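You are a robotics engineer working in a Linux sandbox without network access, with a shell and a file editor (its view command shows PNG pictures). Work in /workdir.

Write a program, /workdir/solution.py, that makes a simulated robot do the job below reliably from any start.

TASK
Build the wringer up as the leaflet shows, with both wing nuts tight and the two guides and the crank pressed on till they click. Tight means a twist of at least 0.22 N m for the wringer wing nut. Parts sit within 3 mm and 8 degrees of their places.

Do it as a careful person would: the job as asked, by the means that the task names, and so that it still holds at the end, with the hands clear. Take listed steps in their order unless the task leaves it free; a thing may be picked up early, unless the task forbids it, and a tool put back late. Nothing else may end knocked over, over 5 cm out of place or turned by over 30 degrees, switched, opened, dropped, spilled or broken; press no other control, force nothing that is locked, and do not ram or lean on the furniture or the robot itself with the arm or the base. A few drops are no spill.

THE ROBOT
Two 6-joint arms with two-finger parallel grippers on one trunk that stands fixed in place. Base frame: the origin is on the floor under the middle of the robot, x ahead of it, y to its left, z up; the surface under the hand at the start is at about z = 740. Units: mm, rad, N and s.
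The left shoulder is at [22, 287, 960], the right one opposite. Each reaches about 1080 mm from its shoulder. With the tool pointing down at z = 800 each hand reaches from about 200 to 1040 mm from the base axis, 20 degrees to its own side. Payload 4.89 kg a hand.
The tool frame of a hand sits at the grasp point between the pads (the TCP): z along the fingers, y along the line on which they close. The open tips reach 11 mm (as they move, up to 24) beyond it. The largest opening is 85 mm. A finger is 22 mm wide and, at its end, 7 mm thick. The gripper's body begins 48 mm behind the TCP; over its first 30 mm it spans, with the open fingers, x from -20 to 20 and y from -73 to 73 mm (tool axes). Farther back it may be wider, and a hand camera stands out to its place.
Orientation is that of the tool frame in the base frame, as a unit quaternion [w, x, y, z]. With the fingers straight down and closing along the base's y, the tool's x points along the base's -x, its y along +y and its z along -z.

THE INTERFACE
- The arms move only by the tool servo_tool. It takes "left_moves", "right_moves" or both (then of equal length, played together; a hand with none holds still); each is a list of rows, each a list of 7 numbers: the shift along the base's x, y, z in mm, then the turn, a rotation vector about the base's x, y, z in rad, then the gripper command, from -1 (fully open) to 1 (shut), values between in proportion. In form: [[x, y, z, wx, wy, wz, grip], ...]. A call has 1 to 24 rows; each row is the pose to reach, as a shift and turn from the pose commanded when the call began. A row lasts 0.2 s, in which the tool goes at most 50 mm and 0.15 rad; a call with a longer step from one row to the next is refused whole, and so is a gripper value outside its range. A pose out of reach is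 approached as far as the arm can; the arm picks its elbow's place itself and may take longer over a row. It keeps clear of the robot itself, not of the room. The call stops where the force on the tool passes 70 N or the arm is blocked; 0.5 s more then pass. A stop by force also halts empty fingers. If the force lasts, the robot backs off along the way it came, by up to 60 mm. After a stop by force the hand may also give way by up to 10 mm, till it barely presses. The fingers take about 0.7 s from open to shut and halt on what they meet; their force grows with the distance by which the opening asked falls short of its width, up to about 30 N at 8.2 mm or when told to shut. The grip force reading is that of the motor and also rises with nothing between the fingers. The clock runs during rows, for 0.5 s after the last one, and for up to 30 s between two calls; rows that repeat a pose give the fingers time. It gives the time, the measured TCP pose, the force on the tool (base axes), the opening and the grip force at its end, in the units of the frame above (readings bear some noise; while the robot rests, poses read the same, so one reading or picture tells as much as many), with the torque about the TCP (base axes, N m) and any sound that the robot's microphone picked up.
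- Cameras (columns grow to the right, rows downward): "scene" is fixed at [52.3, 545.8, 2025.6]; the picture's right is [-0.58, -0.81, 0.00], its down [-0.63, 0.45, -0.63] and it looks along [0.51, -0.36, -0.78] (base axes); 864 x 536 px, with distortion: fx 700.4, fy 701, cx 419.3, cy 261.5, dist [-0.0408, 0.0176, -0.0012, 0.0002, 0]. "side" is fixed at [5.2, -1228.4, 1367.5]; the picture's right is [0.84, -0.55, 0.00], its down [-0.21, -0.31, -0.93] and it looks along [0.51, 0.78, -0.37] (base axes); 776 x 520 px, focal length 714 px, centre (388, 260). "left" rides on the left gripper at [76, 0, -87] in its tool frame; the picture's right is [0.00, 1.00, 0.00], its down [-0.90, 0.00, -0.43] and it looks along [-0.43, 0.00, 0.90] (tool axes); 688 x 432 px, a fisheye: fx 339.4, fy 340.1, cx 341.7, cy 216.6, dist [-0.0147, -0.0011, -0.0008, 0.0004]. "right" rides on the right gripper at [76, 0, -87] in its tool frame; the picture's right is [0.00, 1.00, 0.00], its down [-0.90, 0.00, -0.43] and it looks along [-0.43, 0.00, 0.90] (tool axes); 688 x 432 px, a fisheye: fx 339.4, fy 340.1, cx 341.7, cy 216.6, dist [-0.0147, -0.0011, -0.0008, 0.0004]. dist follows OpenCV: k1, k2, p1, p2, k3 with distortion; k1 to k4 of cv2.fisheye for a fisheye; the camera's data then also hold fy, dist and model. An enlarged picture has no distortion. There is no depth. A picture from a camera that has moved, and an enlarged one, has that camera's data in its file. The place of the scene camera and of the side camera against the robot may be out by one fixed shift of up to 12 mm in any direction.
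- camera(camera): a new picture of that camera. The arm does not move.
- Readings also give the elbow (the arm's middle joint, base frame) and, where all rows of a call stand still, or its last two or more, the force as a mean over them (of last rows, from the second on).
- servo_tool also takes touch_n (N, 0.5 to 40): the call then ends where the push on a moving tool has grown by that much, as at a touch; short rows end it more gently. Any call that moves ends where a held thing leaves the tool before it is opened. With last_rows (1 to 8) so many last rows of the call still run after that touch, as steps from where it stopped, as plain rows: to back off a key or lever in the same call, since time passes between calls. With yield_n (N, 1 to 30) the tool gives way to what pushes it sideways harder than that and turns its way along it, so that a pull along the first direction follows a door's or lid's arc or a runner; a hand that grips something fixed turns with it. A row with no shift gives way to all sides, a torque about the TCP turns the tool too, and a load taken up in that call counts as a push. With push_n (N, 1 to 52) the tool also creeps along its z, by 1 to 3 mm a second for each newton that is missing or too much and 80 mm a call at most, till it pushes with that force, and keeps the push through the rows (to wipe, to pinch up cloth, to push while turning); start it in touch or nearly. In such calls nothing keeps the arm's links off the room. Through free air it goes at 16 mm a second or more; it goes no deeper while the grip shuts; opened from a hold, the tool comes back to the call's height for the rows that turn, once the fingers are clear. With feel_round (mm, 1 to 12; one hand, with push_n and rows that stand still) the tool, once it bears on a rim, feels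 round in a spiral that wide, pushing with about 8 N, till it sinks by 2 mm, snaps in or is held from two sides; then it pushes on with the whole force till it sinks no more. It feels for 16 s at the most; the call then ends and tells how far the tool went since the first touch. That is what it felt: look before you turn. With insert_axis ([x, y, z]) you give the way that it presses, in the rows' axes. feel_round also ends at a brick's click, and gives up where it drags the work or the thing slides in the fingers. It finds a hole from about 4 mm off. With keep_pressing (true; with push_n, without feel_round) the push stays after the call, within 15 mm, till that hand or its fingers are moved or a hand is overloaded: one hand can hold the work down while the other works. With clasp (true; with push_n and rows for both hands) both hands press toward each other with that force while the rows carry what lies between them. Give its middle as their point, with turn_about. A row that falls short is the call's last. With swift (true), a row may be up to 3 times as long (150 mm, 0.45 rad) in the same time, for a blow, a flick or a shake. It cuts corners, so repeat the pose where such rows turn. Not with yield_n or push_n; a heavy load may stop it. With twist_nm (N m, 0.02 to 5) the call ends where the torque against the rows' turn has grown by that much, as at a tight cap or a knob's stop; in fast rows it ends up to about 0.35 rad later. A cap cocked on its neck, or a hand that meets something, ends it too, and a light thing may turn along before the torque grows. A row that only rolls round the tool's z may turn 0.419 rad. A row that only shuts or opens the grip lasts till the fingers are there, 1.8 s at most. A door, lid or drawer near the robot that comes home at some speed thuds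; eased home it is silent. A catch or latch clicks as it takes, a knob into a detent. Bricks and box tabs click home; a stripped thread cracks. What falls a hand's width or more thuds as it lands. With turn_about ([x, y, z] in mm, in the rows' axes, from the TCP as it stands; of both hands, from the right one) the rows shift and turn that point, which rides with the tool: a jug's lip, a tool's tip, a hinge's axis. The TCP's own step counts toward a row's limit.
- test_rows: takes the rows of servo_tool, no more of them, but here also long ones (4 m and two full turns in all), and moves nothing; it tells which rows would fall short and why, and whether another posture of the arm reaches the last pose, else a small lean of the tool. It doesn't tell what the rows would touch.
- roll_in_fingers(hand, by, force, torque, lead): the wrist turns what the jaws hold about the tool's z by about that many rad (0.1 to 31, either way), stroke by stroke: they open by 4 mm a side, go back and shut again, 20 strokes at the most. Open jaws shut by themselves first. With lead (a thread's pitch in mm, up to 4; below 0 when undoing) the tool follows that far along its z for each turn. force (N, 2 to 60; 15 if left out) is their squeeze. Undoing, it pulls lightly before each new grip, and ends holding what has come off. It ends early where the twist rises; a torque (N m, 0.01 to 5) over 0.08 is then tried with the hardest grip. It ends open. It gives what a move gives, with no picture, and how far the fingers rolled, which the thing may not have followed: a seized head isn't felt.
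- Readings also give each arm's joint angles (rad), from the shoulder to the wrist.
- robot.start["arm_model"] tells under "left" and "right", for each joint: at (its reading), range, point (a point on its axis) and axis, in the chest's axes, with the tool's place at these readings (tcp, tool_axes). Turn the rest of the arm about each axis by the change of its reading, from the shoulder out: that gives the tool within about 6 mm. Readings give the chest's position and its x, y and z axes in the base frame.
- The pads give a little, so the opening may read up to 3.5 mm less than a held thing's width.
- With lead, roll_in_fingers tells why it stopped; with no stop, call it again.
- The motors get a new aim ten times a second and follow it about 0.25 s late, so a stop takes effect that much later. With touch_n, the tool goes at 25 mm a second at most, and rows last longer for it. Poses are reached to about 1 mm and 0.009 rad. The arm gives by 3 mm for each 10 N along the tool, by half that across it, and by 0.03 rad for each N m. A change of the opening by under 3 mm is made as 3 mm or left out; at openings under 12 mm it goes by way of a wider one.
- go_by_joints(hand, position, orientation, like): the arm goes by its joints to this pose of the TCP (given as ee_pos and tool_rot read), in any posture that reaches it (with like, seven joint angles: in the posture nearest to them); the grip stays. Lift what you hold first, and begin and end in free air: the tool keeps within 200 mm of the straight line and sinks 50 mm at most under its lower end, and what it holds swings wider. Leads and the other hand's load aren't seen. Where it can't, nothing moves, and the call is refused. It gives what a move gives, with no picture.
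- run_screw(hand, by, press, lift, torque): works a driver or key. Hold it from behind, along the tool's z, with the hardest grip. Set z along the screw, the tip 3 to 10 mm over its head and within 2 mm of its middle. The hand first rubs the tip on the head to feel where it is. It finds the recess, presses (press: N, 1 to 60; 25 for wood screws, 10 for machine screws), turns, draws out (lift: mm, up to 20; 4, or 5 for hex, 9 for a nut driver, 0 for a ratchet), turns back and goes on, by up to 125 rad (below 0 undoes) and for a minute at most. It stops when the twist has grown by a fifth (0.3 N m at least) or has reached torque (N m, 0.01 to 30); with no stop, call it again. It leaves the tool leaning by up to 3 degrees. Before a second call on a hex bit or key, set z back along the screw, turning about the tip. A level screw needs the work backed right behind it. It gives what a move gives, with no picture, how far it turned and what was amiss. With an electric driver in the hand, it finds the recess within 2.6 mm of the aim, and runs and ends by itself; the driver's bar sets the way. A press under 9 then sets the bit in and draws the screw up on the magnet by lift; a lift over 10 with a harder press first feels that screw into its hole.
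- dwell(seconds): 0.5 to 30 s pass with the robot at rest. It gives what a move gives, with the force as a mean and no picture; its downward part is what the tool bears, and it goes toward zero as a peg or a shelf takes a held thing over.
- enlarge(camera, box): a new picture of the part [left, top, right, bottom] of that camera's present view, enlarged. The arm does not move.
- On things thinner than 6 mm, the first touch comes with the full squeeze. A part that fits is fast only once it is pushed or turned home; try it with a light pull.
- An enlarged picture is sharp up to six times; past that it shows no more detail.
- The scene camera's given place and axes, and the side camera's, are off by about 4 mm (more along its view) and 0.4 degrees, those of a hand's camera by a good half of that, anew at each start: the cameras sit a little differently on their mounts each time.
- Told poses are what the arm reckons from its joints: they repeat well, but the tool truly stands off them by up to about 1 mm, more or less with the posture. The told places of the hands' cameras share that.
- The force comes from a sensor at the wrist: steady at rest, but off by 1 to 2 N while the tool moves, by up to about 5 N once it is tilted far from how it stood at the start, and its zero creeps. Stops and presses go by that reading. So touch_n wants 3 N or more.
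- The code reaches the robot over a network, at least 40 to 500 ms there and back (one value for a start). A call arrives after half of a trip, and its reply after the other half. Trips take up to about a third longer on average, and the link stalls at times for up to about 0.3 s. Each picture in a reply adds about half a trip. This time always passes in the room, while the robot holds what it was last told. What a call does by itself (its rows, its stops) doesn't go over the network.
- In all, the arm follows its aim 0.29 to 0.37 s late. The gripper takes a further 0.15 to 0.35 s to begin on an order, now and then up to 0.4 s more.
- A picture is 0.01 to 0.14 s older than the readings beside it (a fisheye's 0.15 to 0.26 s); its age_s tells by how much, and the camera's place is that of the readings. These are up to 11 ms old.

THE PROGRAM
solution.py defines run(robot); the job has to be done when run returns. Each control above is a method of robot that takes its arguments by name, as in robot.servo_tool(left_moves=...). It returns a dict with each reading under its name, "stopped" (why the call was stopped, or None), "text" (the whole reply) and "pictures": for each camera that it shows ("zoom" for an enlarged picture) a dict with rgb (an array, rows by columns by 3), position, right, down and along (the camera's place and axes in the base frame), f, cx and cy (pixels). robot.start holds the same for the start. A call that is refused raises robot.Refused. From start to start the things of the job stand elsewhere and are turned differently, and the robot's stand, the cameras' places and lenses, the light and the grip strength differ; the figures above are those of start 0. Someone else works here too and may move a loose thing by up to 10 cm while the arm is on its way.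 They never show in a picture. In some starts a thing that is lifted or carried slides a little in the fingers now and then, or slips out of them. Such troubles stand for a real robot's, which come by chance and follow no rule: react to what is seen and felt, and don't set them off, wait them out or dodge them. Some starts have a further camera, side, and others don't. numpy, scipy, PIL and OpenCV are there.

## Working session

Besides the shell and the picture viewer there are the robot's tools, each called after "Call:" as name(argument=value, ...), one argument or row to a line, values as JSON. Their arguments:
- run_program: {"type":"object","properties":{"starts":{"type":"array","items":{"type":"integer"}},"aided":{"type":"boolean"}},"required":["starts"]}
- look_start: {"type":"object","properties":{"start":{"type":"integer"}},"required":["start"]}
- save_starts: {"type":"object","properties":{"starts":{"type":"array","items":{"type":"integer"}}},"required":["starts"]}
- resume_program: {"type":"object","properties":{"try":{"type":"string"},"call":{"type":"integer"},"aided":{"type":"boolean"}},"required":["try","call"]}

Start 0 reads:
time_s: 0.0
left_ee_pos: [541.6, 143.9, 1135.1]
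left_tool_rot: [0.001, 0.0, 1.0, 0.0]
left_ft_force: [0.0, 0.0, 0.0]
left_ft_torque: [0.0, 0.0, 0.0]
left_opening: 85.1
left_grip_force: 0.0
left_joint angles: [0.278, 0.11, 0.0, 1.475, 1.585, 1.571, 0.276]
left_elbow: [103.1, 400.8, 1381.9]
right_ee_pos: [594.8, -427.7, 1121.3]
right_tool_rot: [0.0, -0.001, 1.0, 0.0]
right_ft_force: [0.0, 0.0, 0.0]
right_ft_torque: [0.0, 0.0, 0.0]
right_opening: 85.1
right_grip_force: 0.1
right_joint angles: [-0.267, 0.061, 0.0, 1.564, 1.625, 1.571, -0.269]
right_elbow: [87.0, -420.1, 1383.8]
chest position: [0.0, 0.0, 960.0]
chest axes: [[1.0, 0.0, 0.0], [0.0, 1.0, 0.0], [0.0, 0.0, 1.0]]
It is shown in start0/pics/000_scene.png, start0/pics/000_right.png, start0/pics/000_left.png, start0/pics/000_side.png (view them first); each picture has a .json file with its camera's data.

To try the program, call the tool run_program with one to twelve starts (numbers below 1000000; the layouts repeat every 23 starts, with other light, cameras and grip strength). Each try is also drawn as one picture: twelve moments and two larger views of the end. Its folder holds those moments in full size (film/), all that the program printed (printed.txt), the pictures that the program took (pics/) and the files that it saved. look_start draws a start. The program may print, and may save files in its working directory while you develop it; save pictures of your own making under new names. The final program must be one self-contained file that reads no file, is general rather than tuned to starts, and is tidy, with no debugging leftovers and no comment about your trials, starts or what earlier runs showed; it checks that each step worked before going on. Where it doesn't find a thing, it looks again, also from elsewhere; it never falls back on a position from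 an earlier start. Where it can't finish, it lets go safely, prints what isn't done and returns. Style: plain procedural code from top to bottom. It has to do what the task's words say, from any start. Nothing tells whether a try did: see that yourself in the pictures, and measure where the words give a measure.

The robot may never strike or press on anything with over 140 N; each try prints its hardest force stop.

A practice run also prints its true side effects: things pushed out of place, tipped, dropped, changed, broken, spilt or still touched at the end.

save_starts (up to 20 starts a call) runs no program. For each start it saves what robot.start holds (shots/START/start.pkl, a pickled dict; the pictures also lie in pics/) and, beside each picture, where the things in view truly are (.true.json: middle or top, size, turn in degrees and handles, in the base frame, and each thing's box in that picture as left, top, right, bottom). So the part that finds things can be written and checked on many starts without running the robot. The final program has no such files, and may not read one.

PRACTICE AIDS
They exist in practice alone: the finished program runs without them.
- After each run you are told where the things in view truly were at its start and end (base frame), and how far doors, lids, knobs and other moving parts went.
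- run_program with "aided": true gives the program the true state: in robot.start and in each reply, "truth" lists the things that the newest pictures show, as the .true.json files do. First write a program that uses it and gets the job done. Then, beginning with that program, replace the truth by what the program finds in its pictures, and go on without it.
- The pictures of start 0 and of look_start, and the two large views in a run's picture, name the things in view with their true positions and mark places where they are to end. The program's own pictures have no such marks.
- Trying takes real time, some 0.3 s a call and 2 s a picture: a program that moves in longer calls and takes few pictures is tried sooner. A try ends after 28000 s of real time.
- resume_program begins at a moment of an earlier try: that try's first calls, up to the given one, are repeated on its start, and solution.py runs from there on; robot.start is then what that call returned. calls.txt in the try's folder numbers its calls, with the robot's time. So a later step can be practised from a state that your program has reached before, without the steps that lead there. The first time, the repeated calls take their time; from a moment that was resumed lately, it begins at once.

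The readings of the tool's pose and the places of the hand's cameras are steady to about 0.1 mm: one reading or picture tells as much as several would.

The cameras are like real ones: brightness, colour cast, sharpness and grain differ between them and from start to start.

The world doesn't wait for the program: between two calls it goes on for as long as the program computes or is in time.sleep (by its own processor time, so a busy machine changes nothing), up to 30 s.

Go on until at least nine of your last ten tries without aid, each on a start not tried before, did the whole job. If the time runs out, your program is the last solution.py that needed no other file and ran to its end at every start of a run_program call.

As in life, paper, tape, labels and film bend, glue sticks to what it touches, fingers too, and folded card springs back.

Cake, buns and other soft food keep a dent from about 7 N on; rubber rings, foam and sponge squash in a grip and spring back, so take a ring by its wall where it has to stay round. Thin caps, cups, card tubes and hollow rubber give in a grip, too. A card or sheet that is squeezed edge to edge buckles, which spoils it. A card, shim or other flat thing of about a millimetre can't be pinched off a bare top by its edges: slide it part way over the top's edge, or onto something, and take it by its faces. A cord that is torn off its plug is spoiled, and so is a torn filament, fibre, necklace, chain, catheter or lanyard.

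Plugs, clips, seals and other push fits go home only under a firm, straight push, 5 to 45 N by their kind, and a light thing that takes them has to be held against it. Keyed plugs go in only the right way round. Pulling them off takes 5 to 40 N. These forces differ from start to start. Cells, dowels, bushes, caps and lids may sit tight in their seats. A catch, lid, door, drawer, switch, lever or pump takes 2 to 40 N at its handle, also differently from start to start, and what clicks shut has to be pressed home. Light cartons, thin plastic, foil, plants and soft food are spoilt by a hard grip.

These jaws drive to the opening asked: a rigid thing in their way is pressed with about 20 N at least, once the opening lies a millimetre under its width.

```bash
cd /workdir; ls -laR . | head -50; cat start0/pics/*.json
```

```text
.:
total 16
drwxr-xr-x  4 agent agent 4096 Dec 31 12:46 .
drwxr-xr-x 22 root  root  4096 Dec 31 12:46 ..
drwxr-xr-x  2 agent agent 4096 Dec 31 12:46 pics
drwxr-xr-x  3 agent agent 4096 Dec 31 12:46 start0

./pics:
total 8
drwxr-xr-x 2 agent agent 4096 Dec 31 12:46 .
drwxr-xr-x 4 agent agent 4096 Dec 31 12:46 ..

./start0:
total 12
drwxr-xr-x 3 agent agent 4096 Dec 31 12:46 .
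drwxr-xr-x 4 agent agent 4096 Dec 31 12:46 ..
drwxr-xr-x 2 agent agent 4096 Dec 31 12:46 pics

./start0/pics:
total 1916
drwxr-xr-x 2 agent agent   4096 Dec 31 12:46 .
drwxr-xr-x 3 agent agent   4096 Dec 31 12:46 ..
-rw-r--r-- 1 agent agent    268 Jan  1  1970 000_left.json
-rw-r--r-- 1 agent agent 374700 Jan  1  1970 000_left.png
-rw-r--r-- 1 agent agent    272 Jan  1  1970 000_right.json
-rw-r--r-- 1 agent agent 447243 Jan  1  1970 000_right.png
-rw-r--r-- 1 agent agent    273 Jan  1  1970 000_scene.json
-rw-r--r-- 1 agent agent 574718 Jan  1  1970 000_scene.png
-rw-r--r-- 1 agent agent    196 Jan  1  1970 000_side.json
-rw-r--r-- 1 agent agent 530716 Jan  1  1970 000_side.png
{"position": [465.7, 144.5, 1221.6], "right": [-0.0, 1.0, 0.0006], "down": [0.902, -0.0002, 0.4315], "along": [0.4315, 0.0006, -0.9021], "f": 339.4, "cx": 341.7, "cy": 216.6, "fy": 340.1, "dist": [-0.0147, -0.0011, -0.0008, 0.0004], "model": "fisheye", "age_s": 0.184}{"position": [519.0, -427.2, 1207.7], "right": [-0.0014, 1.0, 0.0008], "down": [0.9022, 0.0009, 0.4313], "along": [0.4313, 0.0013, -0.9022], "f": 339.4, "cx": 341.7, "cy": 216.6, "fy": 340.1, "dist": [-0.0147, -0.0011, -0.0008, 0.0004], "model": "fisheye", "age_s": 0.207}{"position": [52.3, 545.8, 2025.6], "right": [-0.582, -0.8132, 0.0], "down": [-0.6344, 0.454, -0.6256], "along": [0.5088, -0.3641, -0.7801], "f": 700.4, "cx": 419.3, "cy": 261.5, "fy": 701.0, "dist": [-0.0408, 0.0176, -0.0012, 0.0002, 0], "model": "radial", "age_s": 0.119}{"position": [5.2, -1228.4, 1367.5], "right": [0.8355, -0.5495, 0.0], "down": [-0.2051, -0.3119, -0.9277], "along": [0.5097, 0.7751, -0.3733], "f": 714.3, "cx": 388.0, "cy": 260.0, "age_s": 0.129}
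```

View /workdir/start0/pics/000_scene.png

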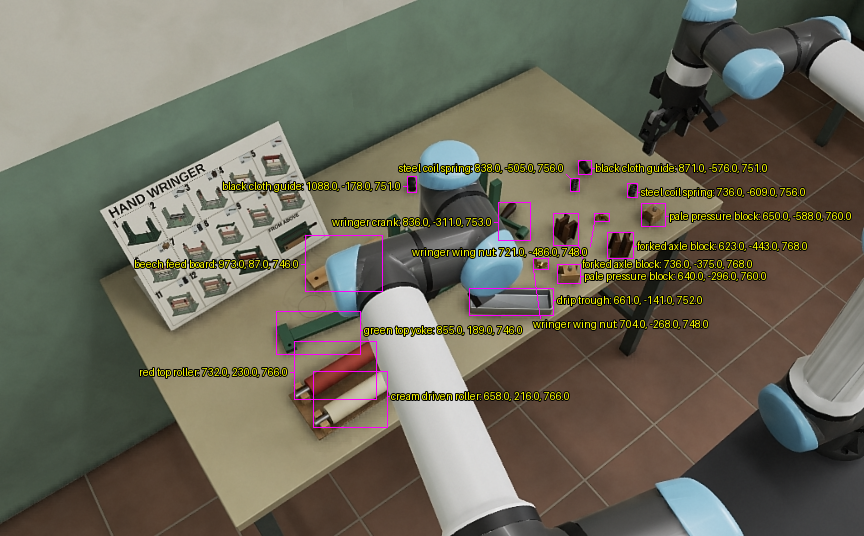

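View /workdir/start0/pics/000_right.png

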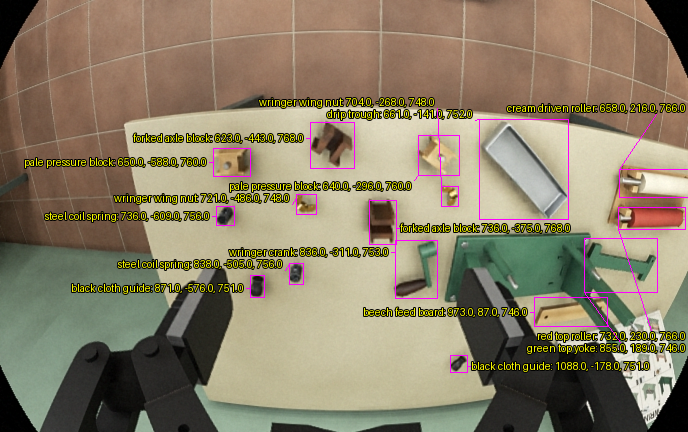

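View /workdir/start0/pics/000_left.png

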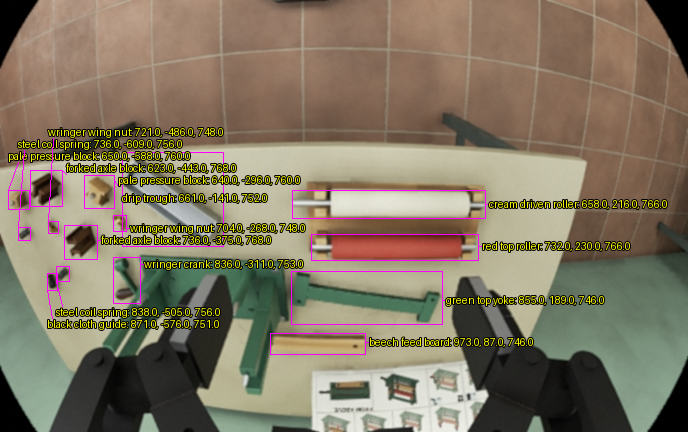

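View /workdir/start0/pics/000_side.png

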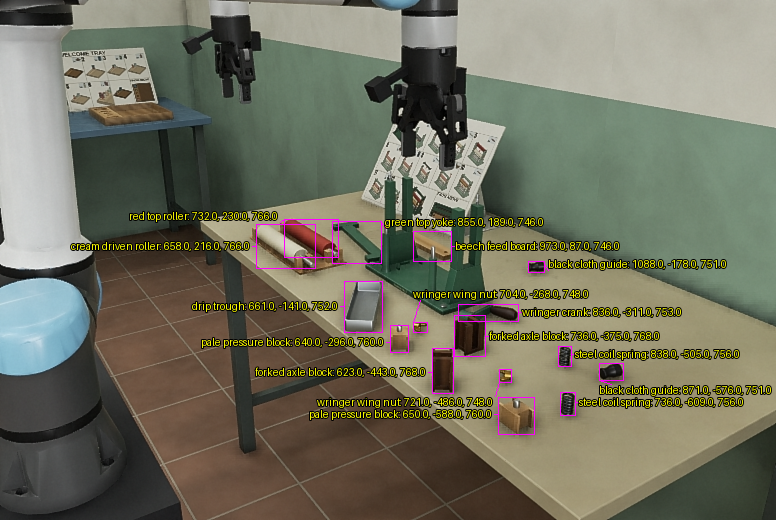

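Call:
save_starts(
  starts=[0,1,2,3,4,5,6,7,8,9,10,11,12,13,14,15,16,17,18,19],
)

```text
shots/0: start.pkl, pics/000_scene.true.json, pics/000_right.true.json, pics/000_left.true.json, pics/000_side.true.json
shots/1: start.pkl, pics/000_scene.true.json, pics/000_right.true.json, pics/000_left.true.json, pics/000_side.true.json
shots/2: start.pkl, pics/000_scene.true.json, pics/000_right.true.json, pics/000_left.true.json, pics/000_side.true.json
shots/3: start.pkl, pics/000_scene.true.json, pics/000_right.true.json, pics/000_left.true.json, pics/000_side.true.json
shots/4: start.pkl, pics/000_scene.true.json, pics/000_right.true.json, pics/000_left.true.json, pics/000_side.true.json
shots/5: start.pkl, pics/000_scene.true.json, pics/000_right.true.json, pics/000_left.true.json, pics/000_side.true.json
shots/6: start.pkl, pics/000_scene.true.json, pics/000_right.true.json, pics/000_left.true.json, pics/000_side.true.json
shots/7: start.pkl, pics/000_scene.true.json, pics/000_right.true.json, pics/000_left.true.json, pics/000_side.true.json
shots/8: start.pkl, pics/000_scene.true.json, pics/000_right.true.json, pics/000_left.true.json, pics/000_side.true.json
shots/9: start.pkl, pics/000_scene.true.json, pics/000_right.true.json, pics/000_left.true.json, pics/000_side.true.json
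shots/10: start.pkl, pics/000_scene.true.json, pics/000_right.true.json, pics/000_left.true.json, pics/000_side.true.json
shots/11: start.pkl, pics/000_scene.true.json, pics/000_right.true.json, pics/000_left.true.json, pics/000_side.true.json
shots/12: start.pkl, pics/000_scene.true.json, pics/000_right.true.json, pics/000_left.true.json, pics/000_side.true.json
shots/13: start.pkl, pics/000_scene.true.json, pics/000_right.true.json, pics/000_left.true.json, pics/000_side.true.json
shots/14: start.pkl, pics/000_scene.true.json, pics/000_right.true.json, pics/000_left.true.json, pics/000_side.true.json
shots/15: start.pkl, pics/000_scene.true.json, pics/000_right.true.json, pics/000_left.true.json, pics/000_side.true.json
shots/16: start.pkl, pics/000_scene.true.json, pics/000_right.true.json, pics/000_left.true.json, pics/000_side.true.json
shots/17: start.pkl, pics/000_scene.true.json, pics/000_right.true.json, pics/000_left.true.json, pics/000_side.true.json
shots/18: start.pkl, pics/000_scene.true.json, pics/000_right.true.json, pics/000_left.true.json, pics/000_side.true.json
shots/19: start.pkl, pics/000_scene.true.json, pics/000_right.true.json, pics/000_left.true.json, pics/000_side.true.json
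```

```bash
cd /workdir; cat > solution.py <<'E'
def run(robot):
    print(robot.start.keys())
    print(robot.start['text'])
    print(robot.start['arm_model'])
    print(robot.start.get('truth'))
    r=robot.enlarge(camera='scene', box=[90,110,340,340])
    print(r['text'], {k:v for k,v in r['pictures']['zoom'].items() if k!='rgb'}, r['pictures']['zoom']['rgb'].shape)
    for b in ([100,170,220,260],[190,120,310,210],[130,230,250,330],[210,180,330,280]):
        robot.enlarge(camera='scene', box=b)
    robot.enlarge(camera='side', box=[340,160,530,330])
E
nproc; free -g; python3 -c "import cv2,scipy,numpy,sys;print(cv2.__version__,scipy.__version__,numpy.__version__,sys.version)"; pip list 2>/dev/null
```

```text
2
               total        used        free      shared  buff/cache   available
Mem:               3           0           3           0           0           3
Swap:              0           0           0
4.12.0 1.16.1 2.3.5 3.13.15 (main, Aug  5 2026, 12:25:43) [GCC 15.3.0]
```

Call:
run_program(
  starts=[0],
  aided=true,
)

```text
start 0: the program ran to its end; ended at 3 s after 6 calls; force stops 0; side effects: none; picture: runs/002_start0/film.png
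truly, at the start (base frame, mm): drip trough middle [661.0, -141.0, 752.0], turned -128.0 degrees; forked axle block middle [623.0, -443.0, 768.0], turned -36.0 degrees; forked axle block middle [736.0, -375.0, 768.0], turned -90.0 degrees; cream driven roller middle [658.0, 216.0, 766.0], turned 180.0 degrees; red top roller middle [732.0, 230.0, 766.0], turned 0.0 degrees; pale pressure block middle [650.0, -588.0, 760.0], turned 0.0 degrees; pale pressure block middle [640.0, -296.0, 760.0], turned 146.0 degrees; steel coil spring middle [838.0, -505.0, 756.0], turned -66.0 degrees; steel coil spring middle [736.0, -609.0, 756.0], turned 119.0 degrees; green top yoke middle [855.0, 189.0, 746.0], turned -100.0 degrees; beech feed board middle [973.0, 87.0, 746.0], turned -90.0 degrees; wringer wing nut middle [721.0, -486.0, 748.0], turned -129.0 degrees; wringer wing nut middle [704.0, -268.0, 748.0], turned 29.0 degrees; black cloth guide middle [1088.0, -178.0, 751.0], turned 150.0 degrees; black cloth guide middle [871.0, -576.0, 751.0], turned 166.0 degrees; wringer crank middle [836.0, -311.0, 753.0], turned 17.0 degrees
truly, at the end (base frame, mm): drip trough middle [661.0, -141.0, 752.0], turned -128.0 degrees; forked axle block middle [623.0, -443.0, 768.0], turned -36.0 degrees; forked axle block middle [736.0, -375.0, 768.0], turned -90.0 degrees; cream driven roller middle [658.0, 216.0, 766.0], turned 180.0 degrees; red top roller middle [732.0, 230.0, 766.0], turned 0.0 degrees; pale pressure block middle [650.0, -588.0, 760.0], turned 0.0 degrees; pale pressure block middle [640.0, -296.0, 760.0], turned 146.0 degrees; steel coil spring middle [838.0, -505.0, 756.0], turned -66.0 degrees; steel coil spring middle [736.0, -609.0, 756.0], turned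 119.0 degrees; green top yoke middle [855.0, 189.0, 746.0], turned -100.0 degrees; beech feed board middle [973.0, 87.0, 746.0], turned -90.0 degrees; wringer wing nut middle [721.0, -486.0, 748.0], turned -129.0 degrees; wringer wing nut middle [704.0, -268.0, 748.0], turned 29.0 degrees; black cloth guide middle [1088.0, -178.0, 751.0], turned 150.0 degrees; black cloth guide middle [871.0, -576.0, 751.0], turned 166.0 degrees; wringer crank middle [836.0, -311.0, 753.0], turned 17.0 degrees
orked axle block', 'centre': [623.0, -443.0, 768.0], 'size': [32.0, 43.0, 57.0], 'yaw': -36.0, 'tilt': 0, 'foot_top_z': [740.0, 797.0]}, {'name': 'forked axle block', 'centre': [736.0, -375.0, 768.0], 'size': [32.0, 43.0, 57.0], 'yaw': -90.0, 'tilt': 0, 'foot_top_z': [740.0, 797.0]}, {'name': 'cream driven roller', 'centre': [658.0, 216.0, 766.0], 'size': [40.0, 40.0, 293.0], 'yaw': 180.0, 'tilt': 90, 'foot_top_z': [745.0, 787.0]}, {'name': 'red top roller', 'centre': [732.0, 230.0, 766.0], 'size': [40.0, 40.0, 266.0], 'yaw': 0.0, 'tilt': 90, 'foot_top_z': [745.0, 787.0]}, {'name': 'pale pressure block', 'centre': [650.0, -588.0, 760.0], 'size': [32.0, 43.0, 41.0], 'yaw': 0.0, 'tilt': 0, 'foot_top_z': [740.0, 781.0]}, {'name': 'pale pressure block', 'centre': [640.0, -296.0, 760.0], 'size': [32.0, 43.0, 41.0], 'yaw': 146.0, 'tilt': 0, 'foot_top_z': [740.0, 781.0]}, {'name': 'steel coil spring', 'centre': [838.0, -505.0, 756.0], 'size': [19.0, 19.0, 32.0], 'yaw': -66.0, 'tilt': 0, 'foot_top_z': [740.0, 771.0]}, {'name': 'steel coil spring', 'centre': [736.0, -609.0, 756.0], 'size': [19.0, 19.0, 32.0], 'yaw': 119.0, 'tilt': 0, 'foot_top_z': [740.0, 771.0]}, {'name': 'green top yoke', 'centre': [855.0, 189.0, 746.0], 'size': [262.0, 68.0, 12.0], 'yaw': -100.0, 'tilt': 0, 'foot_top_z':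 [740.0, 752.0]}, {'name': 'beech feed board', 'centre': [973.0, 87.0, 746.0], 'size': [206.0, 42.0, 12.0], 'yaw': -90.0, 'tilt': 0, 'foot_top_z': [740.0, 752.0]}, {'name': 'wringer wing nut', 'centre': [721.0, -486.0, 748.0], 'size': [34.0, 16.0, 19.0], 'yaw': -129.0, 'tilt': 90, 'foot_top_z': [740.0, 756.0]}, {'name': 'wringer wing nut', 'centre': [704.0, -268.0, 748.0], 'size': [34.0, 16.0, 19.0], 'yaw': 29.0, 'tilt': 90, 'foot_top_z': [740.0, 756.0]}, {'name': 'black cloth guide', 'centre': [1088.0, -178.0, 751.0], 'size': [22.0, 22.0, 33.0], 'yaw': 150.0, 'tilt': 94, 'foot_top_z': [739.0, 763.0]}, {'name': 'black cloth guide', 'centre': [871.0, -576.0, 751.0], 'size': [22.0, 22.0, 33.0], 'yaw': 166.0, 'tilt': 94, 'foot_top_z': [739.0, 763.0]}, {'name': 'wringer crank', 'centre': [836.0, -311.0, 753.0], 'size': [90.0, 24.0, 80.0], 'yaw': 17.0, 'tilt': 86, 'foot_top_z': [734.0, 771.0]}]
2.32 times; it has an f, cx and cy of its own {'position': array([  52.3,  545.8, 2025.6]), 'right': array([-0.582 , -0.8132,  0.    ]), 'down': array([-0.6344,  0.454 , -0.6256]), 'along': array([ 0.5088, -0.3641, -0.7801]), 'f': 1623.4, 'cx': 909.2, 'cy': 353.6, 'age_s': 0.125} (538, 864, 3)
```

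```bash
cd /workdir; ls -R runs/002_start0 shots/0; cat runs/002_start0/printed.txt; cat runs/002_start0/calls.txt; cat shots/0/pics/000_scene.true.json
```

```text
runs/002_start0:
calls.txt
film
film.png
pics
printed.txt
solution.py

runs/002_start0/film:
00_0s.png
01_0s.png
02_0s.png
03_0s.png
04_0s.png
05_0s.png
06_3s.png
07_3s.png
08_3s.png
09_3s.png
10_3s.png
11_3s.png

runs/002_start0/pics:
000_left.json
000_left.png
000_right.json
000_right.png
000_scene.json
000_scene.png
000_side.json
000_side.png
001_zoom.json
001_zoom.png
002_zoom.json
002_zoom.png
003_zoom.json
003_zoom.png
004_zoom.json
004_zoom.png
005_zoom.json
005_zoom.png
006_zoom.json
006_zoom.png

shots/0:
pics
start.pkl

shots/0/pics:
000_left.json
000_left.png
000_left.true.json
000_right.json
000_right.png
000_right.true.json
000_scene.json
000_scene.png
000_scene.true.json
000_side.json
000_side.png
000_side.true.json
dict_keys(['stopped', 'text', 'time_s', 'left_ee_pos', 'left_tool_rot', 'left_ft_force', 'left_ft_torque', 'left_opening', 'left_grip_force', 'left_joint angles', 'left_elbow', 'right_ee_pos', 'right_tool_rot', 'right_ft_force', 'right_ft_torque', 'right_opening', 'right_grip_force', 'right_joint angles', 'right_elbow', 'chest position', 'chest axes', 'truth', 'pictures', 'arm_model'])
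time_s: 0.0
left_ee_pos: [541.6, 143.9, 1135.1]
left_tool_rot: [0.001, 0.0, 1.0, 0.0]
left_ft_force: [0.0, 0.0, 0.0]
left_ft_torque: [0.0, 0.0, 0.0]
left_opening: 85.1
left_grip_force: 0.0
left_joint angles: [0.278, 0.11, 0.0, 1.475, 1.585, 1.571, 0.276]
left_elbow: [103.1, 400.8, 1381.9]
right_ee_pos: [594.8, -427.7, 1121.3]
right_tool_rot: [0.0, -0.001, 1.0, 0.0]
right_ft_force: [0.0, 0.0, 0.0]
right_ft_torque: [0.0, 0.0, 0.0]
right_opening: 85.1
right_grip_force: 0.1
right_joint angles: [-0.267, 0.061, 0.0, 1.564, 1.625, 1.571, -0.269]
right_elbow: [87.0, -420.1, 1383.8]
chest position: [0.0, 0.0, 960.0]
chest axes: [[1.0, 0.0, 0.0], [0.0, 1.0, 0.0], [0.0, 0.0, 1.0]]
{'left': {'at': [0.27663, 0.10926, 0.0, 1.47498, 1.58546, 1.57062, 0.27646], 'range': [[-2.96706, 2.96706], [-1.65806, 1.95477], [0.0, 0.0], [0.03491, 2.86234], [-1.15192, 4.76475], [-2.96706, 2.96706], [-3.05433, 3.05433]], 'point': [[60.0, 420.0, 0.0], [22.3, 287.2, 0.0], [22.3, 287.2, 0.0], [102.7, 400.6, 422.5], [479.7, 293.5, 417.2], [445.0, 171.4, 417.2], [541.3, 144.0, 317.3]], 'axis': [[0.0, 0.0, -1.0], [0.2732, 0.962, 0.0], [0.0, 0.0, 0.0], [0.2732, 0.962, 0.0], [-0.2732, -0.962, 0.0], [0.962, -0.2732, 0.0011], [-0.001, 0.0006, 1.0]], 'slides': [False, False, False, False, False, False, False], 'tcp': [541.5, 143.9, 175.2], 'tool_axes': [[-1.0, 0.0002, -0.001], [0.0002, 1.0, -0.0006], [0.001, -0.0006, -1.0]]}, 'right': {'at': [-0.26756, 0.06144, 0.0, 1.56329, 1.62577, 1.57115, -0.26878], 'range': [[-2.96706, 2.96706], [-1.65806, 1.95477], [0.0, 0.0], [0.03491, 2.86234], [-1.15192, 4.76475], [-2.96706, 2.96706], [-3.05433, 3.05433]], 'point': [[60.0, -420.0, 0.0], [96.5, -286.9, 0.0], [96.5, -286.9, 0.0], [87.1, -420.2, 424.2], [464.6, -523.6, 403.0], [498.1, -401.1, 403.0], [594.6, -427.6, 303.1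]], 'axis': [[0.0, 0.0, 1.0], [0.2643, 0.9644, 0.0], [0.0, 0.0, 0.0], [0.2643, 0.9644, 0.0], [-0.2643, -0.9644, 0.0], [-0.9644, 0.2643, -0.0009], [0.0008, -0.0006, -1.0]], 'slides': [False, False, False, False, False, False, False], 'tcp': [594.8, -427.7, 161.1], 'tool_axes': [[-1.0, -0.0012, -0.0008], [-0.0012, 1.0, -0.0006], [0.0008, -0.0006, -1.0]]}}
[{'name': 'drip trough', 'centre': [661.0, -141.0, 752.0], 'size': [180.0, 55.0, 24.0], 'yaw': -128.0, 'tilt': 0, 'foot_top_z': [740.0, 764.0]}, {'name': 'forked axle block', 'centre': [623.0, -443.0, 768.0], 'size': [32.0, 43.0, 57.0], 'yaw': -36.0, 'tilt': 0, 'foot_top_z': [740.0, 797.0]}, {'name': 'forked axle block', 'centre': [736.0, -375.0, 768.0], 'size': [32.0, 43.0, 57.0], 'yaw': -90.0, 'tilt': 0, 'foot_top_z': [740.0, 797.0]}, {'name': 'cream driven roller', 'centre': [658.0, 216.0, 766.0], 'size': [40.0, 40.0, 293.0], 'yaw': 180.0, 'tilt': 90, 'foot_top_z': [745.0, 787.0]}, {'name': 'red top roller', 'centre': [732.0, 230.0, 766.0], 'size': [40.0, 40.0, 266.0], 'yaw': 0.0, 'tilt': 90, 'foot_top_z': [745.0, 787.0]}, {'name': 'pale pressure block', 'centre': [650.0, -588.0, 760.0], 'size': [32.0, 43.0, 41.0], 'yaw': 0.0, 'tilt': 0, 'foot_top_z': [740.0, 781.0]}, {'name': 'pale pressure block', 'centre': [640.0, -296.0, 760.0], 'size': [32.0, 43.0, 41.0], 'yaw': 146.0, 'tilt': 0, 'foot_top_z': [740.0, 781.0]}, {'name': 'steel coil spring', 'centre': [838.0, -505.0, 756.0], 'size': [19.0, 19.0, 32.0], 'yaw': -66.0, 'tilt': 0, 'foot_top_z': [740.0, 771.0]}, {'name': 'steel coil spring', 'centre': [736.0, -609.0, 756.0], 'size': [19.0, 19.0, 32.0], 'yaw': 119.0, 'tilt': 0, 'foot_top_z': [740.0, 771.0]}, {'name': 'green top yoke', 'centre': [855.0, 189.0, 746.0], 'size': [262.0, 68.0, 12.0], 'yaw': -100.0, 'tilt': 0,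 'foot_top_z': [740.0, 752.0]}, {'name': 'beech feed board', 'centre': [973.0, 87.0, 746.0], 'size': [206.0, 42.0, 12.0], 'yaw': -90.0, 'tilt': 0, 'foot_top_z': [740.0, 752.0]}, {'name': 'wringer wing nut', 'centre': [721.0, -486.0, 748.0], 'size': [34.0, 16.0, 19.0], 'yaw': -129.0, 'tilt': 90, 'foot_top_z': [740.0, 756.0]}, {'name': 'wringer wing nut', 'centre': [704.0, -268.0, 748.0], 'size': [34.0, 16.0, 19.0], 'yaw': 29.0, 'tilt': 90, 'foot_top_z': [740.0, 756.0]}, {'name': 'black cloth guide', 'centre': [1088.0, -178.0, 751.0], 'size': [22.0, 22.0, 33.0], 'yaw': 150.0, 'tilt': 94, 'foot_top_z': [739.0, 763.0]}, {'name': 'black cloth guide', 'centre': [871.0, -576.0, 751.0], 'size': [22.0, 22.0, 33.0], 'yaw': 166.0, 'tilt': 94, 'foot_top_z': [739.0, 763.0]}, {'name': 'wringer crank', 'centre': [836.0, -311.0, 753.0], 'size': [90.0, 24.0, 80.0], 'yaw': 17.0, 'tilt': 86, 'foot_top_z': [734.0, 771.0]}]
2.32 times; it has an f, cx and cy of its own {'position': array([  52.3,  545.8, 2025.6]), 'right': array([-0.582 , -0.8132,  0.    ]), 'down': array([-0.6344,  0.454 , -0.6256]), 'along': array([ 0.5088, -0.3641, -0.7801]), 'f': 1623.4, 'cx': 909.2, 'cy': 353.6, 'age_s': 0.125} (538, 864, 3)
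1 0.2 s enlarge
2 0.8 s enlarge
3 1.4 s enlarge
4 1.9 s enlarge
5 2.5 s enlarge
6 3.0 s enlarge
{"time_s": 0.0, "things": [{"name": "drip trough", "centre": [661.0, -141.0, 752.0], "size": [180.0, 55.0, 24.0], "yaw": -128.0, "tilt": 0, "foot_top_z": [740.0, 764.0], "box": [469, 288, 553, 315]}, {"name": "forked axle block", "centre": [623.0, -443.0, 768.0], "size": [32.0, 43.0, 57.0], "yaw": -36.0, "tilt": 0, "foot_top_z": [740.0, 797.0], "box": [607, 232, 633, 258]}, {"name": "forked axle block", "centre": [736.0, -375.0, 768.0], "size": [32.0, 43.0, 57.0], "yaw": -90.0, "tilt": 0, "foot_top_z": [740.0, 797.0], "box": [553, 213, 578, 245]}, {"name": "cream driven roller", "centre": [658.0, 216.0, 766.0], "size": [40.0, 40.0, 293.0], "yaw": 180.0, "tilt": 90, "foot_top_z": [745.0, 787.0], "box": [313, 371, 387, 427]}, {"name": "red top roller", "centre": [732.0, 230.0, 766.0], "size": [40.0, 40.0, 266.0], "yaw": 0.0, "tilt": 90, "foot_top_z": [745.0, 787.0], "box": [294, 341, 376, 399]}, {"name": "pale pressure block", "centre": [650.0, -588.0, 760.0], "size": [32.0, 43.0, 41.0], "yaw": 0.0, "tilt": 0, "foot_top_z": [740.0, 781.0], "box": [641, 203, 665, 226]}, {"name": "pale pressure block", "centre": [640.0, -296.0, 760.0], "size": [32.0, 43.0, 41.0], "yaw": 146.0, "tilt": 0, "foot_top_z": [740.0, 781.0], "box": [557, 264, 580, 283]}, {"name": "steel coil spring", "centre": [838.0, -505.0, 756.0], "size": [19.0, 19.0, 32.0], "yaw": -66.0, "tilt": 0, "foot_top_z": [740.0, 771.0], "box": [570, 178, 579, 191]}, {"name": "steel coil spring", "centre": [736.0, -609.0, 756.0], "size": [19.0, 19.0, 32.0], "yaw": 119.0, "tilt": 0, "foot_top_z": [740.0, 771.0], "box": [627, 183, 637, 197]}, {"name": "green top yoke", "centre": [855.0, 189.0, 746.0], "size": [262.0, 68.0, 12.0],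 "yaw": -100.0, "tilt": 0, "foot_top_z": [740.0, 752.0], "box": [276, 311, 360, 354]}, {"name": "beech feed board", "centre": [973.0, 87.0, 746.0], "size": [206.0, 42.0, 12.0], "yaw": -90.0, "tilt": 0, "foot_top_z": [740.0, 752.0], "box": [305, 235, 382, 291]}, {"name": "wringer wing nut", "centre": [721.0, -486.0, 748.0], "size": [34.0, 16.0, 19.0], "yaw": -129.0, "tilt": 90, "foot_top_z": [740.0, 756.0], "box": [594, 213, 609, 221]}, {"name": "wringer wing nut", "centre": [704.0, -268.0, 748.0], "size": [34.0, 16.0, 19.0], "yaw": 29.0, "tilt": 90, "foot_top_z": [740.0, 756.0], "box": [533, 258, 548, 269]}, {"name": "black cloth guide", "centre": [1088.0, -178.0, 751.0], "size": [22.0, 22.0, 33.0], "yaw": 150.0, "tilt": 94, "foot_top_z": [739.0, 763.0], "box": [407, 176, 416, 192]}, {"name": "black cloth guide", "centre": [871.0, -576.0, 751.0], "size": [22.0, 22.0, 33.0], "yaw": 166.0, "tilt": 94, "foot_top_z": [739.0, 763.0], "box": [578, 160, 591, 174]}, {"name": "wringer crank", "centre": [836.0, -311.0, 753.0], "size": [90.0, 24.0, 80.0], "yaw": 17.0, "tilt": 86, "foot_top_z": [734.0, 771.0], "box": [498, 202, 530, 240]}]}
```

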